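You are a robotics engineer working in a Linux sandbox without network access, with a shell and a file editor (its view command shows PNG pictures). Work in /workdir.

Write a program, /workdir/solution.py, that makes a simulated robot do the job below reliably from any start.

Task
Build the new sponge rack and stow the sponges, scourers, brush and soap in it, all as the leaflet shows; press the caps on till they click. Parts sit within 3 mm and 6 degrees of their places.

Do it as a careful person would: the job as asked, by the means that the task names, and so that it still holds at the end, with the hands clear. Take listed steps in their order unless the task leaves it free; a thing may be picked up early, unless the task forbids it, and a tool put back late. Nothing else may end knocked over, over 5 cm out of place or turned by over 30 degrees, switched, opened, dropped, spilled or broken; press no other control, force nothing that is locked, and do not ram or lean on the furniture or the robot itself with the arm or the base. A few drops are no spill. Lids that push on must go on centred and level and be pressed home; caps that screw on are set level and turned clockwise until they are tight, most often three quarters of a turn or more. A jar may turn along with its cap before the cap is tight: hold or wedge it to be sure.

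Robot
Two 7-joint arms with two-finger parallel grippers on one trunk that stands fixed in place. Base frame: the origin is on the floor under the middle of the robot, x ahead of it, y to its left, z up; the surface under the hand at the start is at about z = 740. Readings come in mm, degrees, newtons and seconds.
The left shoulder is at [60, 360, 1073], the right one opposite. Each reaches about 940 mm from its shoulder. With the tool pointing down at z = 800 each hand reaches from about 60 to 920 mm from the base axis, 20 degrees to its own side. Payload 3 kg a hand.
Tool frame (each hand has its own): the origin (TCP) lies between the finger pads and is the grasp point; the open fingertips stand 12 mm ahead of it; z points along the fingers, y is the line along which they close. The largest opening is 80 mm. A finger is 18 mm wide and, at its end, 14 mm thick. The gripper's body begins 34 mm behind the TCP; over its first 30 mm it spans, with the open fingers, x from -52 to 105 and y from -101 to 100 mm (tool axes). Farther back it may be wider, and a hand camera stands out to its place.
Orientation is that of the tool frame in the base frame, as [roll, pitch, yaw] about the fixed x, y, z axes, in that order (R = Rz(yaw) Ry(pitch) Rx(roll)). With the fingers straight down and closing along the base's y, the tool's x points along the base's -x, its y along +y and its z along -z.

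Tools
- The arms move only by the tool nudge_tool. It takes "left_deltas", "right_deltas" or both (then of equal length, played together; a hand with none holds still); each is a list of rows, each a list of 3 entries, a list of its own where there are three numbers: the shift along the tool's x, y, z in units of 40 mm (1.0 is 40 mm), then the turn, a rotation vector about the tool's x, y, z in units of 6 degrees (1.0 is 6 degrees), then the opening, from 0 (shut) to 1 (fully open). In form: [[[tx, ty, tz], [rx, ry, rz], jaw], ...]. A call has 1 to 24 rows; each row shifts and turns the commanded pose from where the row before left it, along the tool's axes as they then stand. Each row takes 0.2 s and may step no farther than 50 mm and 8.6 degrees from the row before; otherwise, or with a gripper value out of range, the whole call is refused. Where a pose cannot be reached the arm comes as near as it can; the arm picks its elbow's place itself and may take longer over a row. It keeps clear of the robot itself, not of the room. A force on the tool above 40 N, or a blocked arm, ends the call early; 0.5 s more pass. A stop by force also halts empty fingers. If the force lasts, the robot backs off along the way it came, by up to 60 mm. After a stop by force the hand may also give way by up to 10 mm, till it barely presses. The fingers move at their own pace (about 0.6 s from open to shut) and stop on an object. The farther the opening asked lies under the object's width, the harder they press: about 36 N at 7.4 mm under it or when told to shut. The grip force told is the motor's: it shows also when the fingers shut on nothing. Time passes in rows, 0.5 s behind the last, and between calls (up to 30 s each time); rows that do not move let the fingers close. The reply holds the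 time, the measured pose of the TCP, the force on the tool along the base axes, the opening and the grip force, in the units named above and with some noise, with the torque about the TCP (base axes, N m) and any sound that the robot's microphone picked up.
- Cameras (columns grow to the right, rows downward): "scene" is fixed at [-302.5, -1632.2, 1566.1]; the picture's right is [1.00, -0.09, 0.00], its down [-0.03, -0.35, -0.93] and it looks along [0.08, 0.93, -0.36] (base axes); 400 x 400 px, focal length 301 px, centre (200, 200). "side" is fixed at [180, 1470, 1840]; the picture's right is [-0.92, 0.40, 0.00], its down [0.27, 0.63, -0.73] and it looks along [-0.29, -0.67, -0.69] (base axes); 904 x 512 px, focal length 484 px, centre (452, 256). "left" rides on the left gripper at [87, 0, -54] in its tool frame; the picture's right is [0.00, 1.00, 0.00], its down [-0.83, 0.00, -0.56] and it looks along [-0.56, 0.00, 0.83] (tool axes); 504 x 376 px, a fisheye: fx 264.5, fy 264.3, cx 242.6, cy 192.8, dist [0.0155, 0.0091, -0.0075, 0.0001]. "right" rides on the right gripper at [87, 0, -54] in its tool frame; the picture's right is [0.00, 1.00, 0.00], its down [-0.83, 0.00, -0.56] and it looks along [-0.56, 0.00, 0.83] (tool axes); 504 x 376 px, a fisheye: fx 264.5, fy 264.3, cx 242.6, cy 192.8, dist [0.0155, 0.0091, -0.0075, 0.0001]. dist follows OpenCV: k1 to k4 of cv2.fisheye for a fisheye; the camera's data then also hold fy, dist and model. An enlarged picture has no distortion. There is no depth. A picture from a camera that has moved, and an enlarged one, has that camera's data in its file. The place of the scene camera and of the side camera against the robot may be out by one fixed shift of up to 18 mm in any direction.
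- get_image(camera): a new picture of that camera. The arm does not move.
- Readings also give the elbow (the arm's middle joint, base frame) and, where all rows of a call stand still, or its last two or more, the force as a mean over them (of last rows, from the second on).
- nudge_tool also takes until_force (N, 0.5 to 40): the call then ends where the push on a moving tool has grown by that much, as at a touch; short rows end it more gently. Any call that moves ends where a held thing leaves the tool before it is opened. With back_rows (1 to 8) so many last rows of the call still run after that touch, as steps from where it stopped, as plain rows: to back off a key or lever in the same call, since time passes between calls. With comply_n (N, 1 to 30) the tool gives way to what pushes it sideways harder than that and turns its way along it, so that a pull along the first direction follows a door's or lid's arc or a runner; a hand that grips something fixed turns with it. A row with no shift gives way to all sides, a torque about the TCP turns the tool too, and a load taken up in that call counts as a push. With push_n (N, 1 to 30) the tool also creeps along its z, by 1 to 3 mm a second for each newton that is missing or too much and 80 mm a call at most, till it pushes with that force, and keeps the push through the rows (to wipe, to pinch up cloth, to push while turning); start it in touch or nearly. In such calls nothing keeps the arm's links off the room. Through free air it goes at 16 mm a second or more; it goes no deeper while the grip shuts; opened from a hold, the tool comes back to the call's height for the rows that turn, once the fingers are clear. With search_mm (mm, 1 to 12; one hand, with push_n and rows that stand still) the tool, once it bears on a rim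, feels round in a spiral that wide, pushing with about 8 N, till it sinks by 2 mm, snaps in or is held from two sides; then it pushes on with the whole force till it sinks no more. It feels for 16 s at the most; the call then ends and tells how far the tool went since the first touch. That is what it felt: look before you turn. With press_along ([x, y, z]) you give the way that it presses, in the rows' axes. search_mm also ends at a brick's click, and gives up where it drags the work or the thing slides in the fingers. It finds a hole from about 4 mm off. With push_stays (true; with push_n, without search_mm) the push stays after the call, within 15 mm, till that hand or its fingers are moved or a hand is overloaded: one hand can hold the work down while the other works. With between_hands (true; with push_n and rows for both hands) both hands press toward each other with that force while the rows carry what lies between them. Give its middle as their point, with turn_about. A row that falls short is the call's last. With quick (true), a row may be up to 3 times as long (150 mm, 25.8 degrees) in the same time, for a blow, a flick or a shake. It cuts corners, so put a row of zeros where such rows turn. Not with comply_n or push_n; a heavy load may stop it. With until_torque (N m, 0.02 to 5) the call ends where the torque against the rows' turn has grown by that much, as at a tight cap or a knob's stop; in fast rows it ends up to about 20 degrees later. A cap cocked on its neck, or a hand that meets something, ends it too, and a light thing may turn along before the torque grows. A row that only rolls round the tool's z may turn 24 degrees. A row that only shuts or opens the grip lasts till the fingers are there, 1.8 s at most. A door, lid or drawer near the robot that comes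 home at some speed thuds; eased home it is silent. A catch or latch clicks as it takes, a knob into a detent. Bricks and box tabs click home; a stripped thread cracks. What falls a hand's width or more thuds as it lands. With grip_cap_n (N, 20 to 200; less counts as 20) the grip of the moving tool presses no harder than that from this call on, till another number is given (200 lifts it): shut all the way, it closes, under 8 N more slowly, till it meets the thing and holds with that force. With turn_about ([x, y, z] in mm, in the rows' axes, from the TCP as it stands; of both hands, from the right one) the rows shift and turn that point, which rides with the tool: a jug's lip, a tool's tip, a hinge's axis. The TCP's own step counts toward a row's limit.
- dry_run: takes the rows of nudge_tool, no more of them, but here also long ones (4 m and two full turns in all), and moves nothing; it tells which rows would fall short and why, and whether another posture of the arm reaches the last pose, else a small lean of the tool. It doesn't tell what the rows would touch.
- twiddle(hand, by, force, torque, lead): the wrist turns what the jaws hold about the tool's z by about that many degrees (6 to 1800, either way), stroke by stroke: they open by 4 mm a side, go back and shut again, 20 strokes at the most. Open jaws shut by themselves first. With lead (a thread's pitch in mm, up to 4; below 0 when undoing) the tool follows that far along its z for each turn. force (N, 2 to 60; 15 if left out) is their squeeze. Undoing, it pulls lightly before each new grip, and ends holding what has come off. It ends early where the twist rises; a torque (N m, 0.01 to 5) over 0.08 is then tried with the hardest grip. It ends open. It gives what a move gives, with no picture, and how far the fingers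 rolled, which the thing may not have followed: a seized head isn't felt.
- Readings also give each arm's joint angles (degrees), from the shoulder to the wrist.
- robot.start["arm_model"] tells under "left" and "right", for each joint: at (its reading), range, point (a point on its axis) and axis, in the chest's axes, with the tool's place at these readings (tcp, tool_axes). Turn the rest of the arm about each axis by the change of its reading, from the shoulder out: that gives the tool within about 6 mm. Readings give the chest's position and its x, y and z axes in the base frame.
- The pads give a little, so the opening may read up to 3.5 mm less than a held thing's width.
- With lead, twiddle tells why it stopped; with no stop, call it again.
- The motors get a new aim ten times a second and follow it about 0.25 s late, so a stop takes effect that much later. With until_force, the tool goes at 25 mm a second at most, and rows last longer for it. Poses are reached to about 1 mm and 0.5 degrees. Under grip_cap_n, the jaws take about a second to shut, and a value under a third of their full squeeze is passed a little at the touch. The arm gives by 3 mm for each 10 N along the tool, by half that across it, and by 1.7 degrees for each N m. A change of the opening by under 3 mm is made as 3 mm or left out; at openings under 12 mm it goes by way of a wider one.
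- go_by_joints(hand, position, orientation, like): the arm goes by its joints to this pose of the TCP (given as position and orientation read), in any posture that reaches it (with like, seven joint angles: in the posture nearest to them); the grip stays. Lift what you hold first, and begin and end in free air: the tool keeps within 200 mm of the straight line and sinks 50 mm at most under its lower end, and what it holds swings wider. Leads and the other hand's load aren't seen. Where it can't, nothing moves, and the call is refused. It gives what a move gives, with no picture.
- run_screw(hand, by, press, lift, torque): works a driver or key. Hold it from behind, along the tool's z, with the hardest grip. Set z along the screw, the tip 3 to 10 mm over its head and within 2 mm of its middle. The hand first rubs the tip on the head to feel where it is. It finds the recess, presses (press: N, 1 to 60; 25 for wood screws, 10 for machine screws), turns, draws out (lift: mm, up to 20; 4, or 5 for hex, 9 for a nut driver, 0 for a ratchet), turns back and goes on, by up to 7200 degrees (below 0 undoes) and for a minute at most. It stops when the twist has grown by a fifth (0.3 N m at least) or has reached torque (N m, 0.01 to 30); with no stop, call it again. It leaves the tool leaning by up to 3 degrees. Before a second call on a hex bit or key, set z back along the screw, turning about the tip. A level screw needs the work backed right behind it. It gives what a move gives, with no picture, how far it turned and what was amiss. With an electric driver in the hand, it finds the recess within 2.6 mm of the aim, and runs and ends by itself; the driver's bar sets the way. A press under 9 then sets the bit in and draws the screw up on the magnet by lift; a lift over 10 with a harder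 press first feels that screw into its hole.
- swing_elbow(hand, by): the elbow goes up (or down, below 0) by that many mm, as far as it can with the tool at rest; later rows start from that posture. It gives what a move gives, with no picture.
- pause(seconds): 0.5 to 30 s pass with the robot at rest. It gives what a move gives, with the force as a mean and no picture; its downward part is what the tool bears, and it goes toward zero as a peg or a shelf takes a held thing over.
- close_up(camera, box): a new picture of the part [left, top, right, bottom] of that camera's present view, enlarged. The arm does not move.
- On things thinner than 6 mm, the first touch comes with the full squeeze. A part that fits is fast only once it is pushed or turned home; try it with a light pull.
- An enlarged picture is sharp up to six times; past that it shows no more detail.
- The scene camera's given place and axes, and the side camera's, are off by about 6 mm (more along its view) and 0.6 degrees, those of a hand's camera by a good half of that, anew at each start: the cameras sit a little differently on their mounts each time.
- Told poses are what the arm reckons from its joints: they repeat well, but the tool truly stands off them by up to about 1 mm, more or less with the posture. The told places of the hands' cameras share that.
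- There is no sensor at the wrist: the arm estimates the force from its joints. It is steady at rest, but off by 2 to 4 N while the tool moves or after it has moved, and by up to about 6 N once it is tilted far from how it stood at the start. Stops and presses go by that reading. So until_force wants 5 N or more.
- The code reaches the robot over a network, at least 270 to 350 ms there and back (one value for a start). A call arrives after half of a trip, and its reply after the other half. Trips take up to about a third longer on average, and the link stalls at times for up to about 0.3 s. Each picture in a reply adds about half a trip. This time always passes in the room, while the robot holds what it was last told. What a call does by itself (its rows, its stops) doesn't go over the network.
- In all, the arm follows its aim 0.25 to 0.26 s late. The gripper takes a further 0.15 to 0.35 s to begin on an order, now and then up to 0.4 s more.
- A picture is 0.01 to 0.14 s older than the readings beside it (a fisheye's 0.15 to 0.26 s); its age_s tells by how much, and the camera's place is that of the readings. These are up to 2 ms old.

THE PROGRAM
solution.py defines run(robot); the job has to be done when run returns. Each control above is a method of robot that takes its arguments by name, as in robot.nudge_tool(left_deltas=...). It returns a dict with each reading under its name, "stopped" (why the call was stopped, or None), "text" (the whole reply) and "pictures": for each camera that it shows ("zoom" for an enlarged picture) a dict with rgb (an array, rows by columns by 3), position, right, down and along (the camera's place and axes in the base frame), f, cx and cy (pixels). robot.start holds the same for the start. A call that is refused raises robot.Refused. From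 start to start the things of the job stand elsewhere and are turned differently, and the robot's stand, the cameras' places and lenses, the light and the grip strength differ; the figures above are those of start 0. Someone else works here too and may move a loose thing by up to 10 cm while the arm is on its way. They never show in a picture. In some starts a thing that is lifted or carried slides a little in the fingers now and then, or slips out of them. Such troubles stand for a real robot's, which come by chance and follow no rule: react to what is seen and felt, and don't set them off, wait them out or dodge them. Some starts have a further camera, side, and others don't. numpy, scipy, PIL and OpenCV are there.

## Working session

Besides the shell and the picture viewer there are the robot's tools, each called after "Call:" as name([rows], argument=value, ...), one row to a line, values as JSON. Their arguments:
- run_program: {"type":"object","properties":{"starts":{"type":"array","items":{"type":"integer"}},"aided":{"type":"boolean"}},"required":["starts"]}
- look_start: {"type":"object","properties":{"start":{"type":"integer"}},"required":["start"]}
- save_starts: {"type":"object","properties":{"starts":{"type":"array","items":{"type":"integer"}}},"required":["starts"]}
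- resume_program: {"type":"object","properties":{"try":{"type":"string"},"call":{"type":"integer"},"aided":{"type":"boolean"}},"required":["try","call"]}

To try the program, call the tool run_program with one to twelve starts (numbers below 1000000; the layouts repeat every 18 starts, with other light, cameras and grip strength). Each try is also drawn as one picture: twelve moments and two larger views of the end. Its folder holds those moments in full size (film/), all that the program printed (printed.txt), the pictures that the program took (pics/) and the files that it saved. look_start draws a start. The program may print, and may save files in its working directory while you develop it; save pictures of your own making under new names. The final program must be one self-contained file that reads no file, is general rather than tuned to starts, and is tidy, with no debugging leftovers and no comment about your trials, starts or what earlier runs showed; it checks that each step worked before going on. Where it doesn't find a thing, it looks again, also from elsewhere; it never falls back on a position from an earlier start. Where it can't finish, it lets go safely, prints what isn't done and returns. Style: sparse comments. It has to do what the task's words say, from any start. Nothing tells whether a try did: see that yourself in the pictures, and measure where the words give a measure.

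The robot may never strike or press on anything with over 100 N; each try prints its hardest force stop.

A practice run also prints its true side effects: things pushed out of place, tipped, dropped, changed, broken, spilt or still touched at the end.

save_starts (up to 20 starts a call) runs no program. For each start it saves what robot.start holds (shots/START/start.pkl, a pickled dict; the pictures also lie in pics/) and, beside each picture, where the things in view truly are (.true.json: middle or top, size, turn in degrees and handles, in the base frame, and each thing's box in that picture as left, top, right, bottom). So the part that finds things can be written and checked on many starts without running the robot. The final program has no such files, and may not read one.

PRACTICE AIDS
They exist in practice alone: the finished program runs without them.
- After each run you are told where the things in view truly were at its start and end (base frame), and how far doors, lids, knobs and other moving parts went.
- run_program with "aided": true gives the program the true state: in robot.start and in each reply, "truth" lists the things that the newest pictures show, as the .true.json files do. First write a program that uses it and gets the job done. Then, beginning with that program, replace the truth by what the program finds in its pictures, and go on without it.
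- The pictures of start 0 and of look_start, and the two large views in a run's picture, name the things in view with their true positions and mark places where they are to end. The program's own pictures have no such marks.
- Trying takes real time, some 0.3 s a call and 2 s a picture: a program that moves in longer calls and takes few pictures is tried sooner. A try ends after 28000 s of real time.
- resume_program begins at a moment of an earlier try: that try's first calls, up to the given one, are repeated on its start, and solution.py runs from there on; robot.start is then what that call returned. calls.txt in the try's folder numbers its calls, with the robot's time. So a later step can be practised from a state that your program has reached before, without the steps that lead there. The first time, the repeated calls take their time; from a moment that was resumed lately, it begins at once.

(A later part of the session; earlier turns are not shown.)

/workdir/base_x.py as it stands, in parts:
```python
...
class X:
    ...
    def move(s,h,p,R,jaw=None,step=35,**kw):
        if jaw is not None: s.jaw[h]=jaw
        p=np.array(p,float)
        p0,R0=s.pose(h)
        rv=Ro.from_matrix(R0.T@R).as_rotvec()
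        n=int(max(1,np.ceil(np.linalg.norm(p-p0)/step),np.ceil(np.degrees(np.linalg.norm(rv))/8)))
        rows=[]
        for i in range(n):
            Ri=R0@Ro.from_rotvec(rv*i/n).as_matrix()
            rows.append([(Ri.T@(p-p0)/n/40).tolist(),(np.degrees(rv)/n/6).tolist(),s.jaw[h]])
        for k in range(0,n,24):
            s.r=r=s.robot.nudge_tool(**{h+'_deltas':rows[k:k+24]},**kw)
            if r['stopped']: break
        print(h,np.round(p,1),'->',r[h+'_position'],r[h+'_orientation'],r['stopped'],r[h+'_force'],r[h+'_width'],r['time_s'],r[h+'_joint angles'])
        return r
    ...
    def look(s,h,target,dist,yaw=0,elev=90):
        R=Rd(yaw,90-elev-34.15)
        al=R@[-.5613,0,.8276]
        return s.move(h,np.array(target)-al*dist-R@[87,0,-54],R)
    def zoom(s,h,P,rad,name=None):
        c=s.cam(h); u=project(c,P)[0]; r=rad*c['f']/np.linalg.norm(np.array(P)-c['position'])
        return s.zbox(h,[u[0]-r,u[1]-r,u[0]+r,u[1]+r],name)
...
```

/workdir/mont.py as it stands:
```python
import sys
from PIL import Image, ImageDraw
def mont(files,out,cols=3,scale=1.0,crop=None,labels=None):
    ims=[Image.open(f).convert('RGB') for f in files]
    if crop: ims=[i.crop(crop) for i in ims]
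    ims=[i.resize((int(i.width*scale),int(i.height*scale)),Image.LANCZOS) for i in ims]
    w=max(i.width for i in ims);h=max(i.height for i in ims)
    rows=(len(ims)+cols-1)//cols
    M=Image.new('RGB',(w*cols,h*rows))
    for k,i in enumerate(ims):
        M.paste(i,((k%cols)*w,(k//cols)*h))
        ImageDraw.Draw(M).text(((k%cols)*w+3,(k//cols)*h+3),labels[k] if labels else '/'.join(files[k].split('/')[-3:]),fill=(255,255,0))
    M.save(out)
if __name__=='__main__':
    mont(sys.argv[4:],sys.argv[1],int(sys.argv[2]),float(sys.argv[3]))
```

View /workdir/v/a.png

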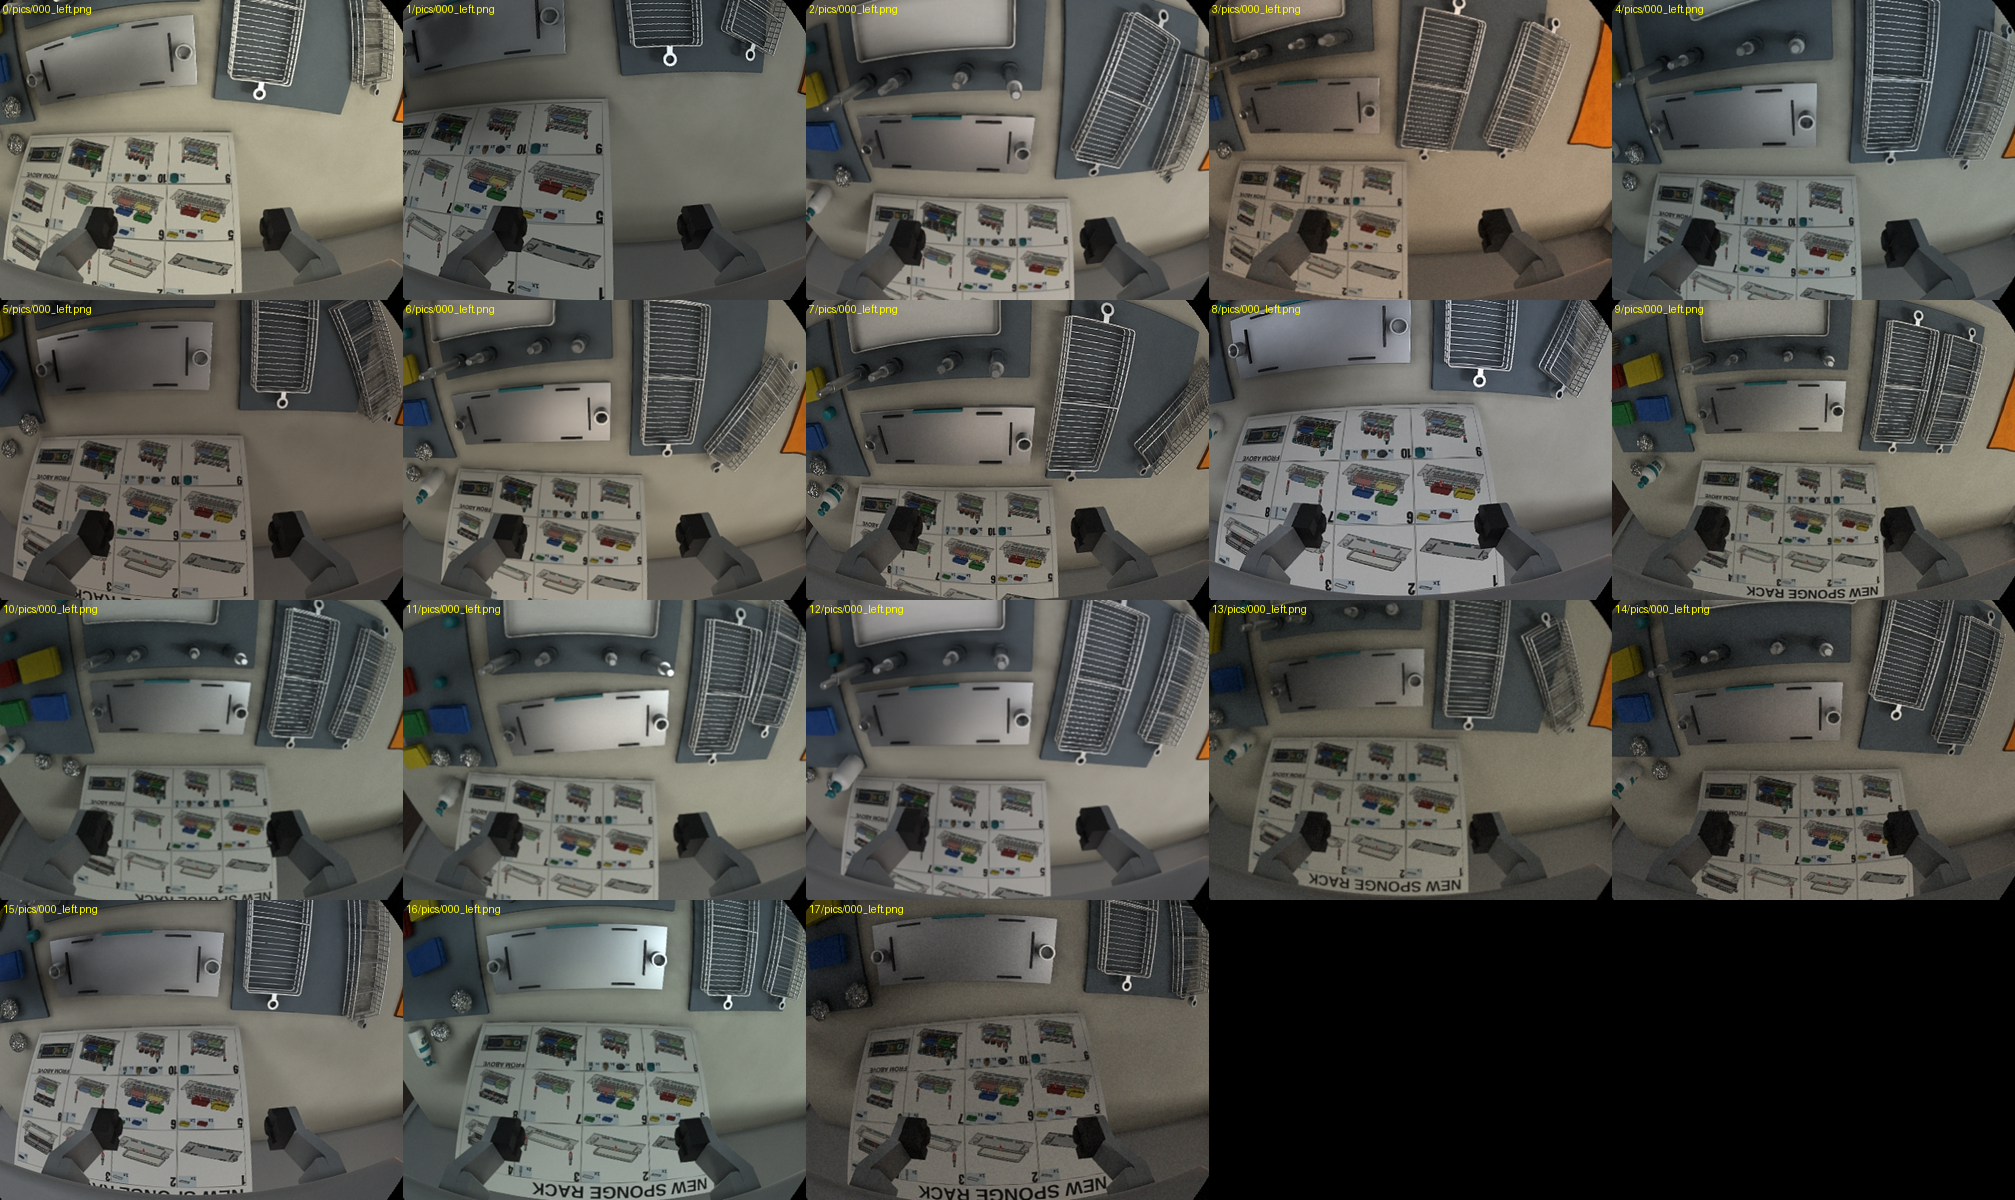

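View /workdir/v/b.png

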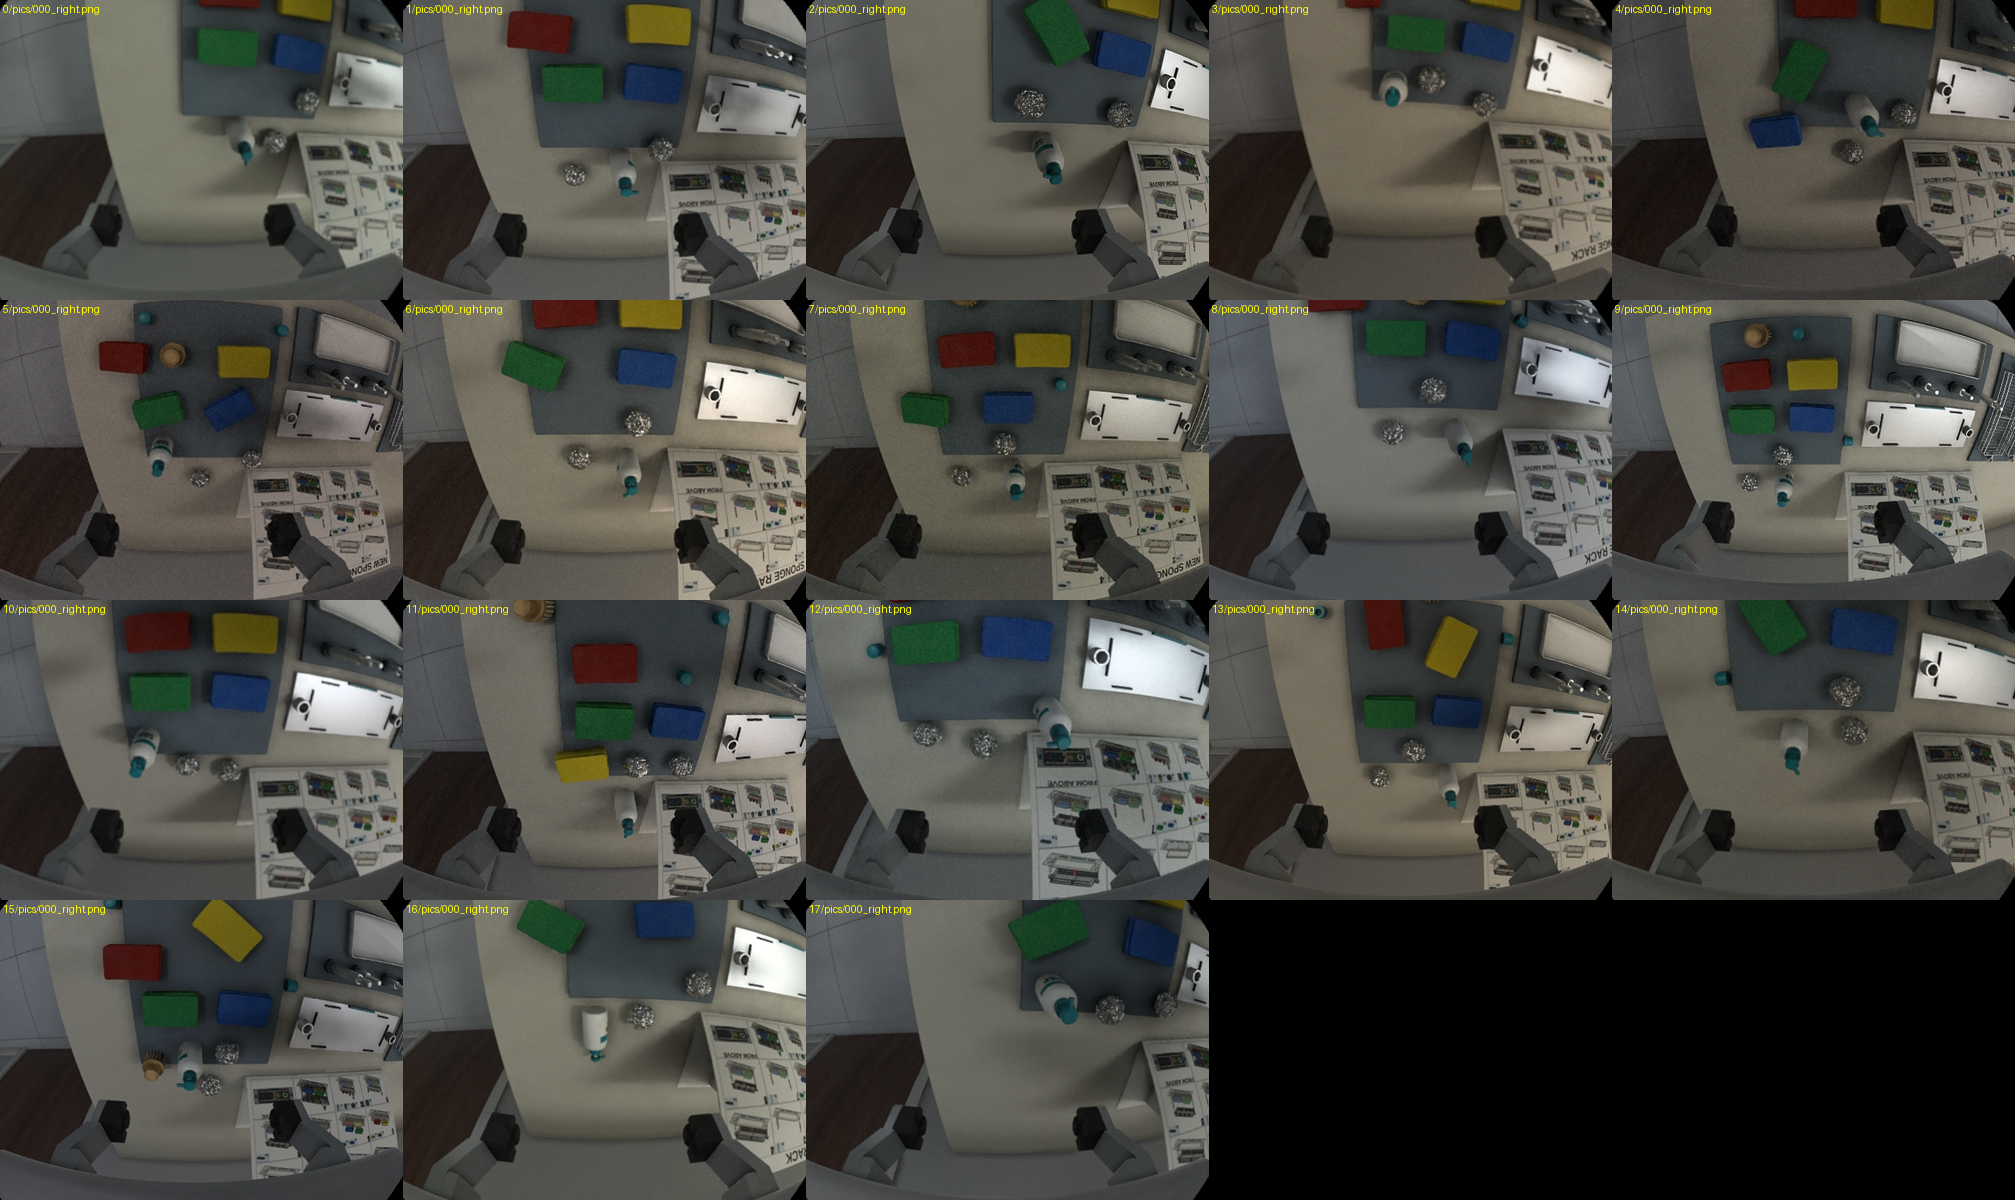

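Call:
run_program(starts=[0], aided=true)

```text
start 0: the program crashed; ended at 14 s after 13 calls; force stops 0; side effects: none; picture: runs/004_start0/film.png
truly, at the start (base frame, mm): rack base middle [569.0, 144.0, 753.0], turned -86.0 degrees; drip pan middle [357.0, 83.0, 758.0], turned 89.0 degrees; sponge basket middle [481.0, 395.0, 765.0], turned -3.0 degrees; brush basket middle [458.0, 589.0, 764.0], turned -164.0 degrees; short post middle [456.0, 195.0, 786.0], turned -90.0 degrees; tall post middle [456.0, 255.0, 804.0], turned -90.0 degrees; short post middle [456.0, 105.0, 786.0], turned -90.0 degrees; tall post middle [456.0, 45.0, 804.0], turned -90.0 degrees; yellow dish sponge middle [450.0, -100.0, 764.0], turned -87.0 degrees; green dish sponge middle [540.0, -220.0, 764.0], turned -92.0 degrees; red dish sponge middle [450.0, -220.0, 762.0], turned -88.0 degrees; blue dish sponge middle [540.0, -100.0, 761.0], turned -93.0 degrees; soap dispenser middle [688.0, -190.0, 791.0], turned 93.0 degrees; pot brush middle [326.0, -251.0, 773.0], turned 157.0 degrees; wire scourer middle [622.0, -66.0, 767.0], turned -147.0 degrees; wire scourer middle [715.0, -111.0, 757.0], turned -147.0 degrees
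truly, at the end (base frame, mm): rack base middle [569.0, 144.0, 753.0], turned -86.0 degrees; drip pan middle [357.0, 83.0, 758.0], turned 89.0 degrees; sponge basket middle [481.0, 395.0, 765.0], turned -3.0 degrees; brush basket middle [458.0, 589.0, 764.0], turned -164.0 degrees; short post middle [456.0, 195.0, 786.0], turned -90.0 degrees; tall post middle [456.0, 255.0, 804.0], turned -90.0 degrees; short post middle [456.0, 105.0, 786.0], turned -90.0 degrees; tall post middle [456.0, 45.0, 804.0], turned -90.0 degrees; yellow dish sponge middle [450.0, -100.0, 764.0], turned -87.0 degrees; green dish sponge middle [540.0, -220.0, 764.0], turned -92.0 degrees; red dish sponge middle [450.0, -220.0, 762.0], turned -88.0 degrees; blue dish sponge middle [540.0, -100.0, 761.0], turned -93.0 degrees; soap dispenser middle [688.0, -190.0, 791.0], turned 93.0 degrees; pot brush middle [326.0, -251.0, 773.0], turned 157.0 degrees; wire scourer middle [622.0, -66.0, 767.0], turned -147.0 degrees; wire scourer middle [715.0, -111.0, 757.0], turned -147.0 degrees
left [690.  60. 930.] -> [690.1, 59.4, 930.0] [179.8, -4.8, -179.9] None [0.0, -1.1, -0.4] 80.0 2.4 [19.2, 37.3, 7.5, 84.7, -3.0, 62.6, 26.9]
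left [ 600.  150. 1000.] -> [601.2, 150.3, 1000.3] [180.0, -5.2, -179.9] None [0.3, -1.4, -0.5] 80.0 6.6 [13.7, 12.3, 7.4, 112.4, 0.3, 60.3, 20.8]
left [610.7 144.  951.5] -> [610.1, 143.6, 951.4] [-180.0, -34.0, 179.8] None [0.0, -1.8, 0.9] 80.0 8.9 [11.8, 35.5, 8.0, 83.7, 6.2, 93.4, 18.0]
left [441.7 110.  966.5] -> [440.4, 110.9, 966.4] [179.9, -34.2, 179.9] None [0.8, -2.1, 0.8] 80.0 12.9 [15.0, 10.1, 12.4, 120.6, 13.1, 80.7, 22.0]
Traceback (most recent call last):
  File "solution.py", line 63, in run
    x.zoom('left',[456,150,800],130,'posts')
    ~~~~~~^^^^^^^^^^^^^^^^^^^^^^^^^^^^^^^^^^
  File "solution.py", line 44, in zoom
    return s.zbox(h,[u[0]-r,u[1]-r,u[0]+r,u[1]+r],name)
           ~~~~~~^^^^^^^^^^^^^^^^^^^^^^^^^^^^^^^^^^^^^^
  File "solution.py", line 46, in zbox
    z=s.robot.close_up(camera=h,box=[int(round(b)) for b in box])['pictures']['zoom']
      ~~~~~~~~~~~~~~~~^^^^^^^^^^^^^^^^^^^^^^^^^^^^^^^^^^^^^^^^^^^
Refused: 378 is not a number from 0 to 376
```

```bash
cd /workdir; sed -i 's/box=\[int(round(b)) for b in box\]/box=[int(np.clip(round(b),0,m)) for b,m in zip(box,(504,376,504,376))]/' base_x.py solution.py; grep -n clip solution.py
```

```text
46:        z=s.robot.close_up(camera=h,box=[int(np.clip(round(b),0,m)) for b,m in zip(box,(504,376,504,376))])['pictures']['zoom']
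```

Call:
run_program(starts=[0], aided=true)

```text
start 0: the program ran to its end; ended at 47 s after 41 calls; force stops 0; side effects: none; picture: runs/005_start0/film.png
truly, at the start (base frame, mm): rack base middle [569.0, 144.0, 753.0], turned -86.0 degrees; drip pan middle [357.0, 83.0, 758.0], turned 89.0 degrees; sponge basket middle [481.0, 395.0, 765.0], turned -3.0 degrees; brush basket middle [458.0, 589.0, 764.0], turned -164.0 degrees; short post middle [456.0, 195.0, 786.0], turned -90.0 degrees; tall post middle [456.0, 255.0, 804.0], turned -90.0 degrees; short post middle [456.0, 105.0, 786.0], turned -90.0 degrees; tall post middle [456.0, 45.0, 804.0], turned -90.0 degrees; yellow dish sponge middle [450.0, -100.0, 764.0], turned -87.0 degrees; green dish sponge middle [540.0, -220.0, 764.0], turned -92.0 degrees; red dish sponge middle [450.0, -220.0, 762.0], turned -88.0 degrees; blue dish sponge middle [540.0, -100.0, 761.0], turned -93.0 degrees; soap dispenser middle [688.0, -190.0, 791.0], turned 93.0 degrees; pot brush middle [326.0, -251.0, 773.0], turned 157.0 degrees; wire scourer middle [622.0, -66.0, 767.0], turned -147.0 degrees; wire scourer middle [715.0, -111.0, 757.0], turned -147.0 degrees
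truly, at the end (base frame, mm): rack base middle [569.0, 144.0, 753.0], turned -86.0 degrees; drip pan middle [357.0, 83.0, 758.0], turned 89.0 degrees; sponge basket middle [481.0, 395.0, 765.0], turned -3.0 degrees; brush basket middle [458.0, 589.0, 764.0], turned -164.0 degrees; short post middle [456.0, 195.0, 786.0], turned -90.0 degrees; tall post middle [456.0, 255.0, 804.0], turned -90.0 degrees; short post middle [456.0, 105.0, 786.0], turned -90.0 degrees; tall post middle [456.0, 45.0, 804.0], turned -90.0 degrees; yellow dish sponge middle [450.0, -100.0, 764.0], turned -87.0 degrees; green dish sponge middle [540.0, -220.0, 764.0], turned -92.0 degrees; red dish sponge middle [450.0, -220.0, 762.0], turned -88.0 degrees; blue dish sponge middle [540.0, -100.0, 761.0], turned -93.0 degrees; soap dispenser middle [688.0, -190.0, 791.0], turned 93.0 degrees; pot brush middle [326.0, -251.0, 773.0], turned 157.0 degrees; wire scourer middle [622.0, -66.0, 767.0], turned -147.0 degrees; wire scourer middle [715.0, -111.0, 757.0], turned -147.0 degrees
left [690.  60. 930.] -> [690.1, 59.4, 930.0] [179.8, -4.8, -179.9] None [0.0, -1.1, -0.4] 80.0 2.4 [19.2, 37.3, 7.5, 84.7, -3.0, 62.6, 26.9]
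left [ 600.  150. 1000.] -> [601.0, 150.4, 1000.2] [-179.9, -5.2, -179.9] None [0.3, -1.5, -0.6] 80.0 6.6 [13.7, 12.3, 7.4, 112.5, 0.4, 60.1, 20.8]
left [610.7 144.  951.5] -> [610.2, 143.7, 951.8] [-179.8, -34.0, 179.5] None [0.1, -1.9, 1.2] 80.0 8.9 [11.8, 35.5, 8.0, 83.6, 6.1, 93.4, 17.8]
left [441.7 110.  966.5] -> [441.4, 110.5, 965.9] [-179.9, -34.2, -179.9] None [1.4, -2.1, 0.7] 80.0 12.9 [14.9, 10.2, 12.4, 120.5, 13.3, 80.5, 22.1]
left [ 500.  150. 1020.] -> [500.8, 150.3, 1021.2] [180.0, -0.3, 179.7] None [-1.4, -2.6, -0.4] 80.0 15.9 [14.0, -6.7, 11.3, 134.0, 1.8, 52.8, 23.8]
left [389. 150. 926.] -> [388.1, 149.4, 924.3] [179.7, 11.0, -179.6] None [0.5, -1.4, 0.0] 80.0 17.7 [15.6, -15.4, 19.7, 163.1, -3.8, 22.7, 38.9]
left [ 480.  400. 1020.] -> [480.9, 400.1, 1019.5] [-179.9, 0.1, 179.7] None [-0.1, -1.6, -1.1] 80.0 22.0 [4.1, -18.0, -9.5, 146.0, -3.6, 51.8, -3.0]
left [ 522.7  395.  1001.5] -> [522.6, 394.2, 1001.8] [-179.7, -34.1, 179.7] None [-0.1, -2.1, 0.0] 80.0 23.9 [4.9, 11.3, -8.8, 112.6, -0.5, 90.3, -4.3]
left [ 499.7  589.  1001.5] -> [499.8, 589.4, 1002.1] [179.9, -34.1, -179.7] None [0.9, -2.7, -1.5] 80.0 27.6 [-6.5, 15.2, -17.3, 108.3, -8.9, 88.7, -21.6]
left [ 480.  500. 1020.] -> [480.3, 499.3, 1020.0] [179.8, 0.0, 179.9] None [-0.2, -0.5, 1.2] 80.0 30.0 [-3.6, -14.8, -14.4, 142.5, -4.9, 51.9, -14.7]
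left [ 480.  400. 1000.] -> [479.9, 399.3, 1000.0] [-179.7, -0.1, 89.9] None [-0.1, 1.5, 0.5] 80.0 33.2 [12.6, -16.8, -18.0, 147.3, -6.9, 49.2, -90.1]
left [481.  488.1 897.5] -> [480.5, 488.9, 897.8] [179.6, 16.1, 90.1] None [-0.4, -1.4, 0.7] 80.0 34.8 [12.5, 2.6, -33.1, 144.1, 25.3, 41.9, -130.6]
left [ 500.  450. 1020.] -> [500.3, 449.7, 1019.5] [-179.9, -0.1, 90.1] None [0.6, -1.2, 1.7] 80.0 38.2 [12.4, -14.2, -23.5, 141.2, -7.3, 52.2, -95.8]
right [ 441.7 -170.   966.5] -> [442.0, -170.3, 966.3] [-179.9, -34.4, -180.0] None [-1.1, 0.0, 0.8] 80.0 40.4 [11.1, 6.6, 10.3, 125.0, 10.9, 81.1, 16.8]
right [ 593. -150.  906.] -> [593.0, -149.4, 906.7] [-179.9, 11.0, 179.9] None [-2.0, 0.2, 1.3] 80.0 44.8 [15.9, 14.6, 5.7, 129.5, -12.5, 26.3, 32.1]
```

```bash
cd /workdir; python3 -c "
from mont import mont
d='runs/005_start0/'
mont([d+f'{i}.png' for i in 'l0 l1 base baseL baseR pan posts postsL postsR sockL sb sb1'.split()],'v/a.png',4,1.0)
mont([d+f'{i}.png' for i in 'sb2 bb sbs sbs1 sbs2 r1 brush cap1 cap2 soap scour sponge'.split()],'v/b.png',4,1.0)
"
```

```text
(no output)
```

View /workdir/v/a.png

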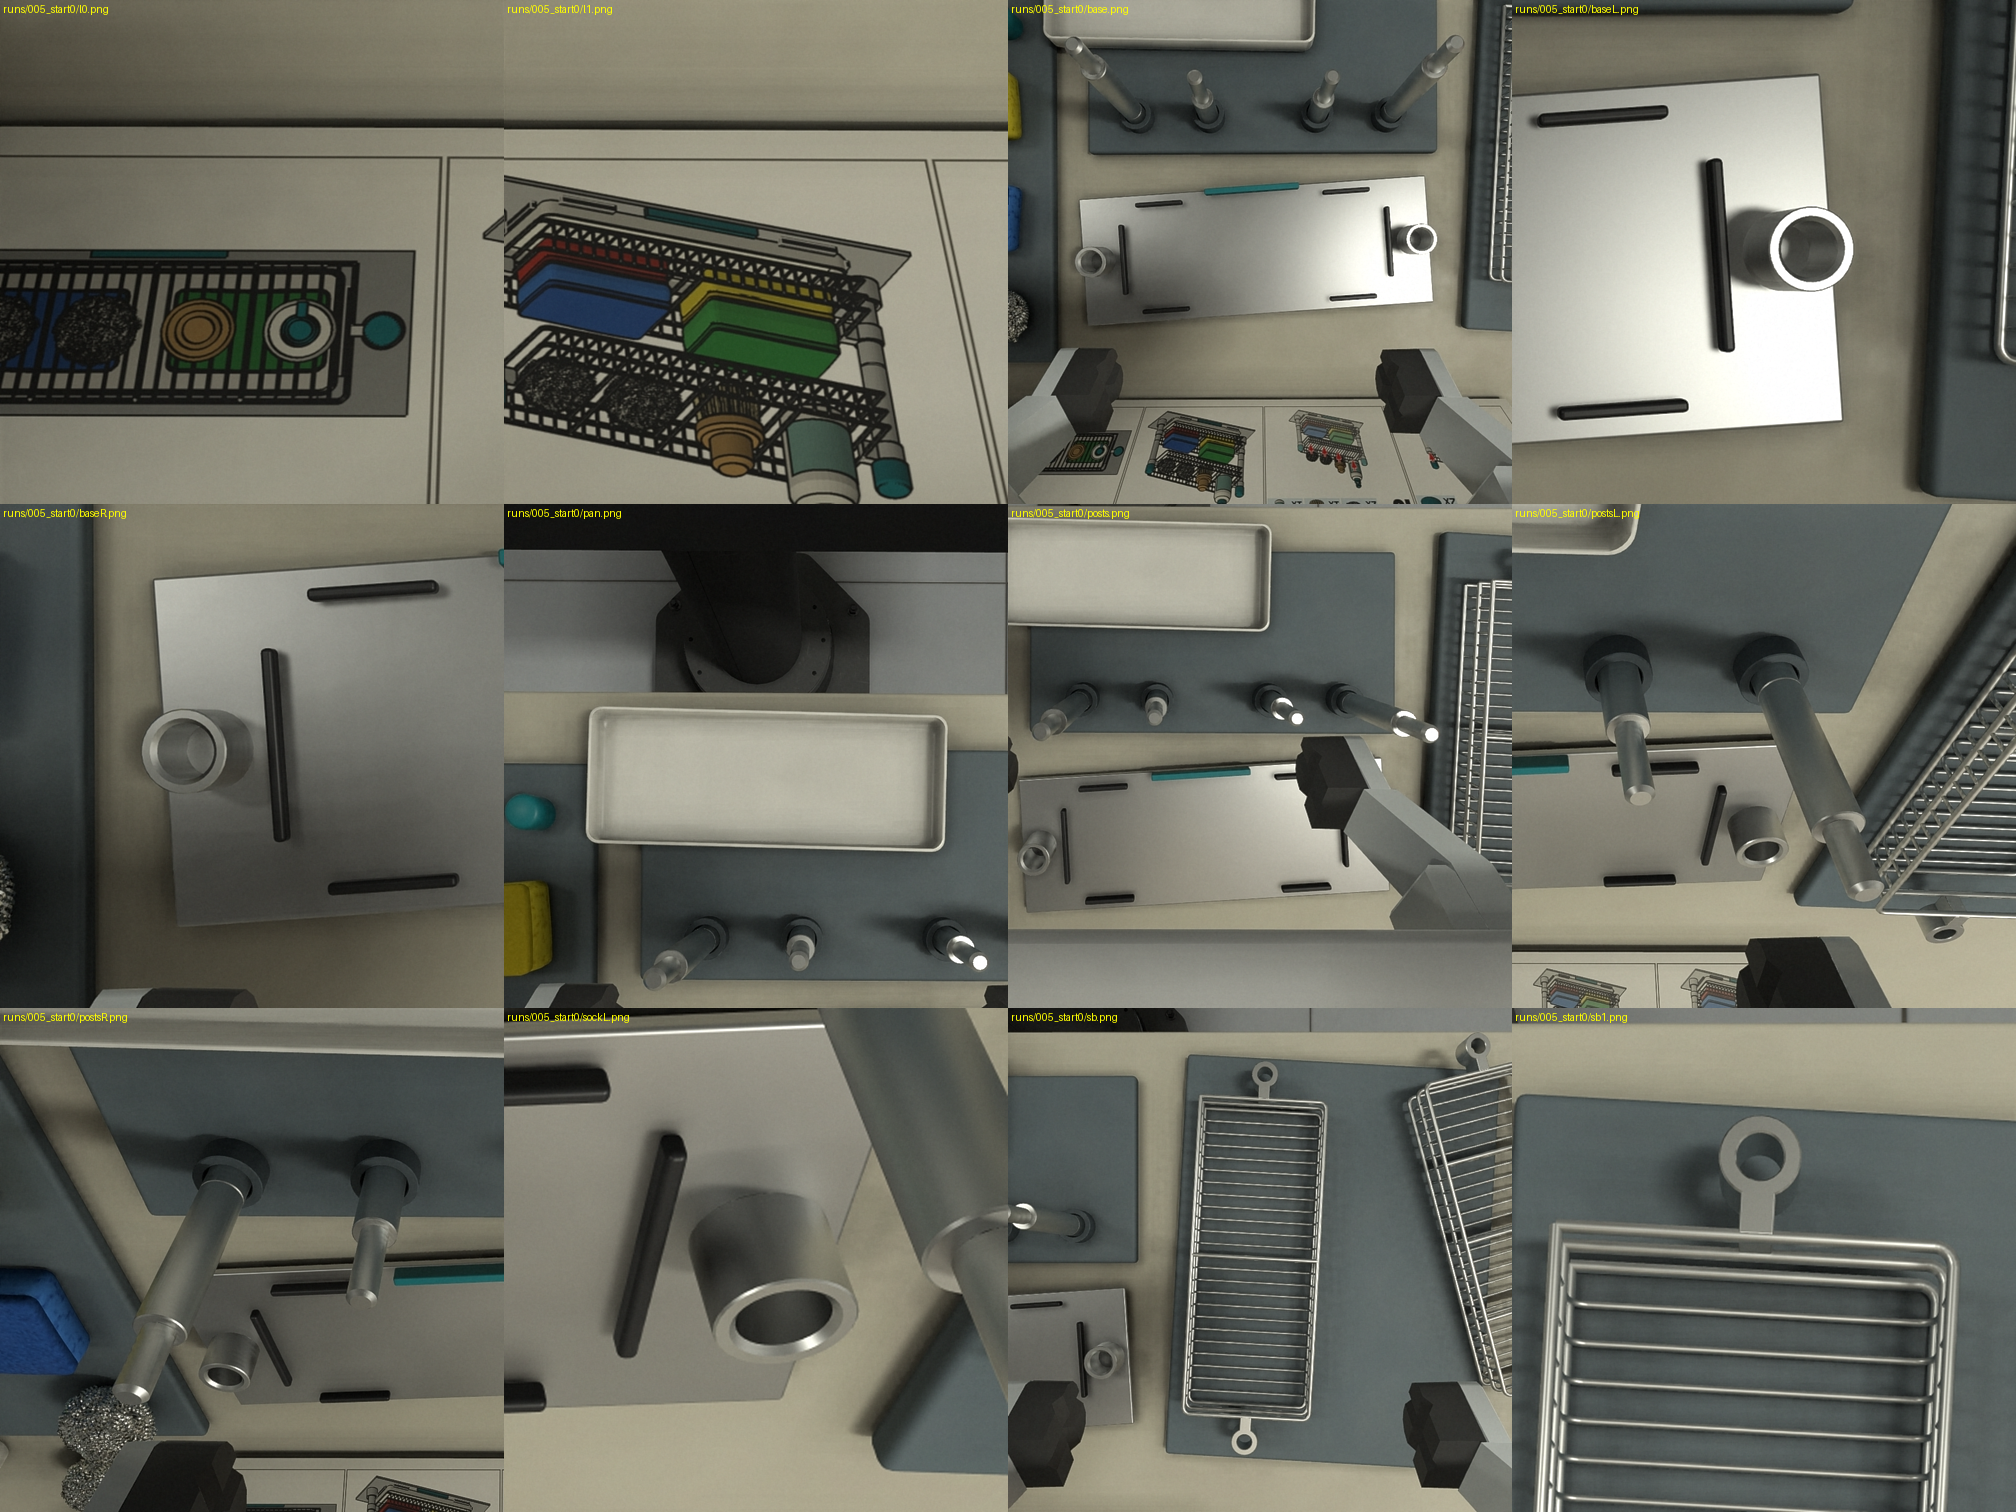

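View /workdir/v/b.png

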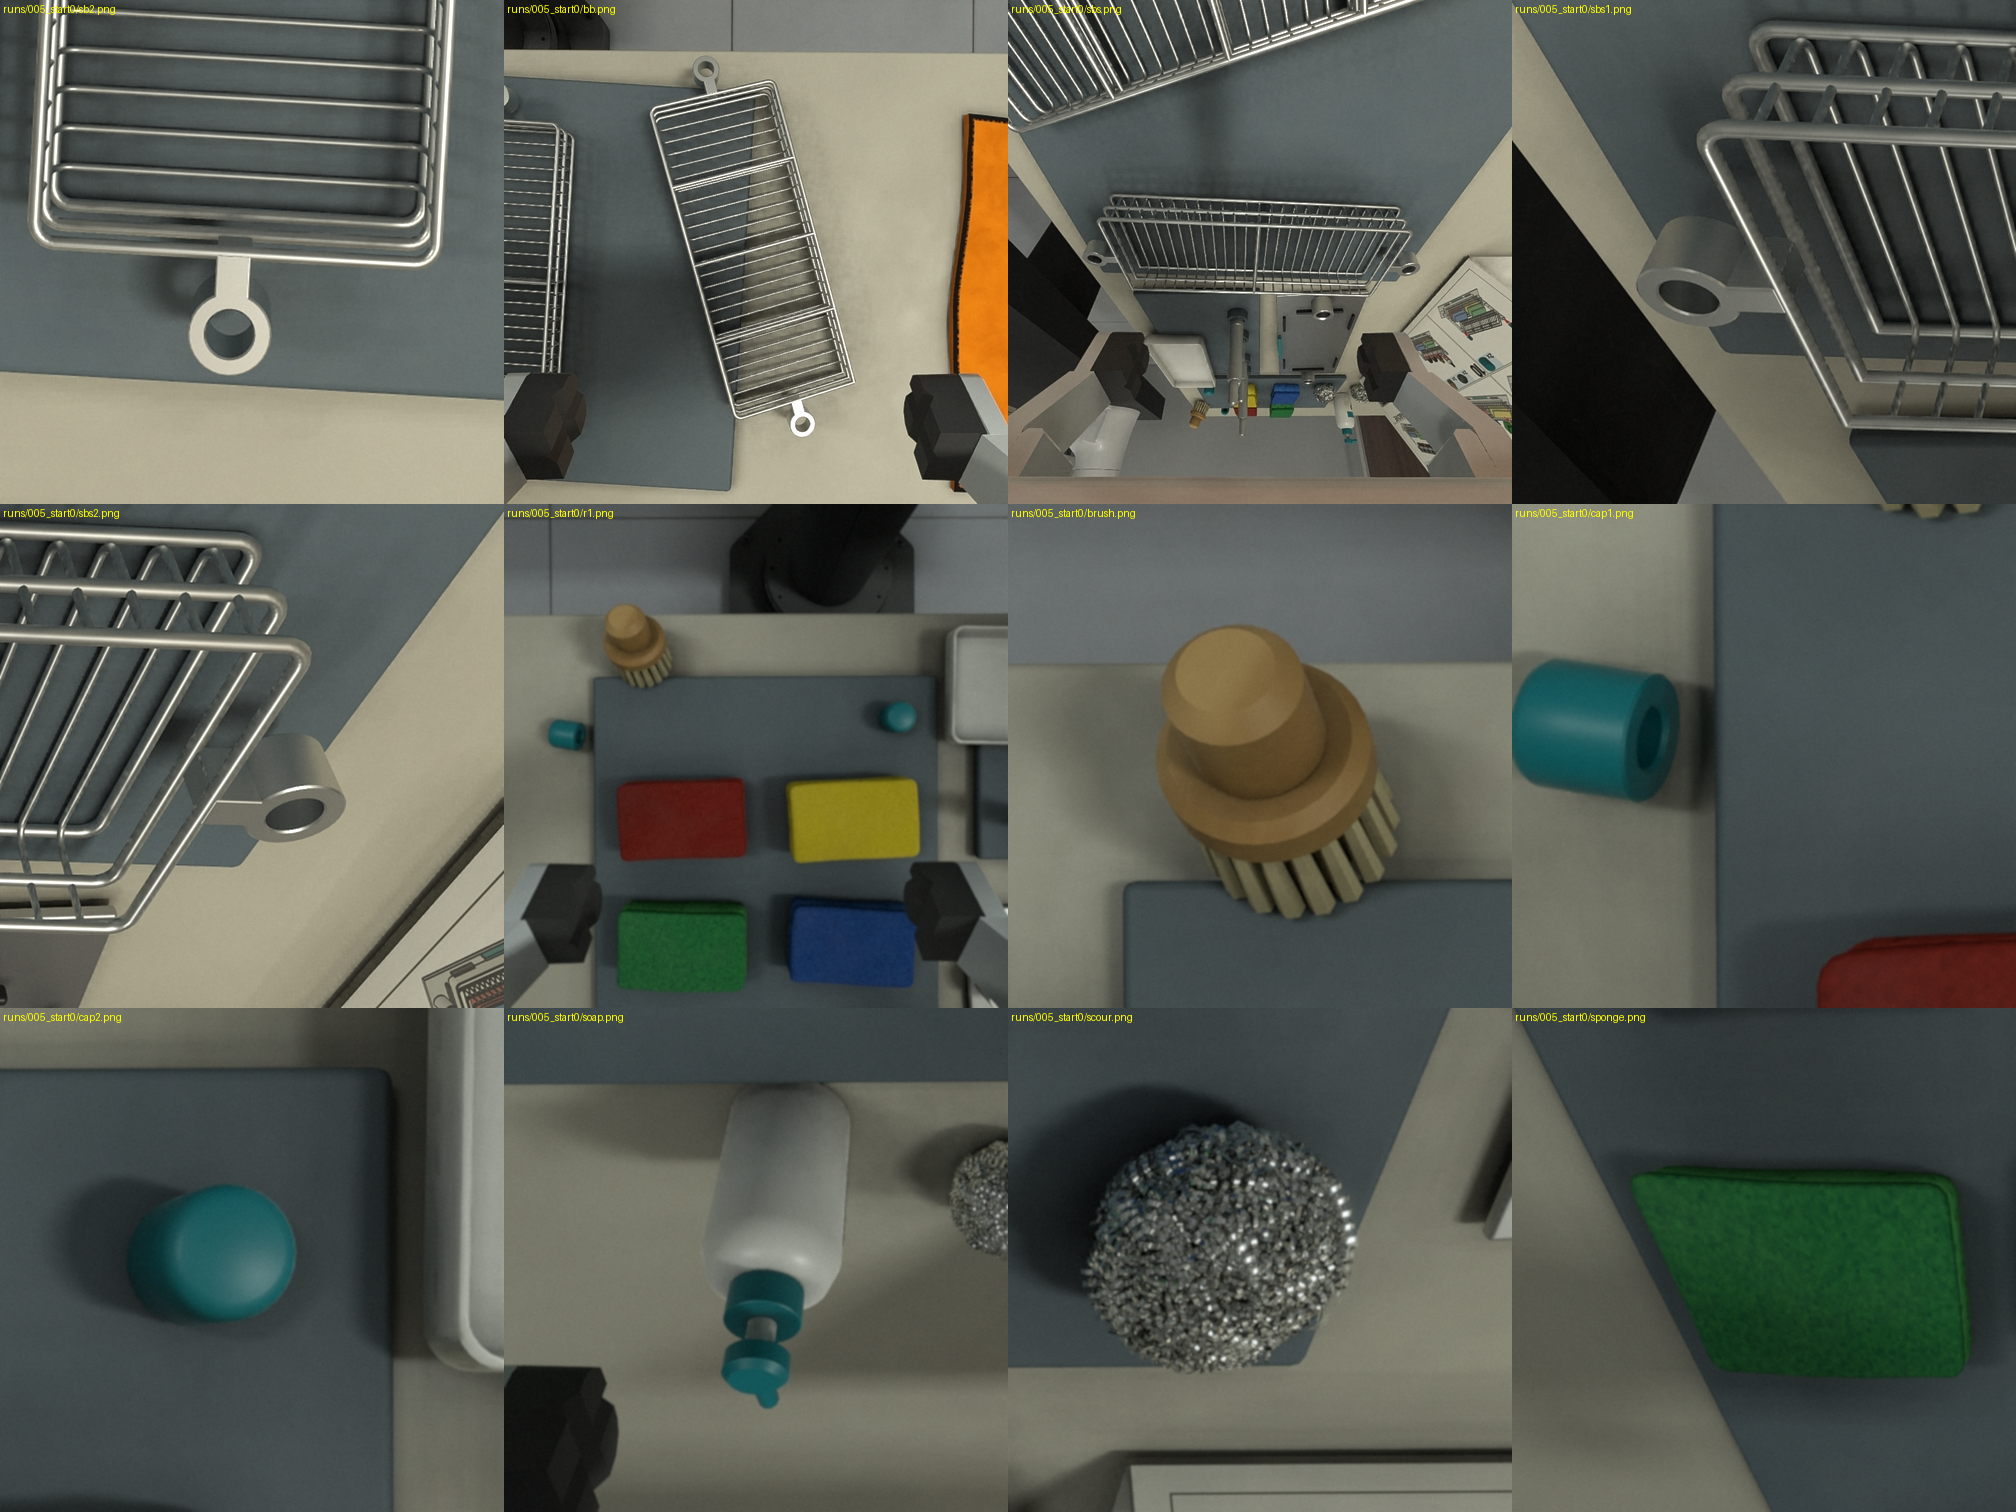

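```bash
cd /workdir; sed -i 's/^        print(h,np.round(p,1)/        if getattr(s,"verbose",True): print(h,np.round(p,1)/' base_x.py; cat base_x.py > solution.py; cat >> solution.py <<'E'
def run(robot):
    x=X(robot); x.verbose=False
    b=np.array([t for t in robot.start['truth'] if t['name']=='rack base'][0]['centre']); b[2]=750
    def shot(h,n,P,r):
        pickle.dump(robot.get_image(camera=h)['pictures'][h],open(n+'_w.pkl','wb'))
        x.zoom(h,P,r,n)
    x.look('left',b+[0,400,0],450); shot('left','L2',b+[-70,380,0],240)
    x.look('right',b+[40,-320,0],450); shot('right','R1',b+[-50,-320,0],240)
    x.look('right',b+[-60,-400,0],450); x.zoom('right',b+[-100,-340,0],230,'R2')
    x.look('left',b+[-20,0,0],400); shot('left','L1',b+[-90,0,0],200)
E
```

```text
(no output)
```

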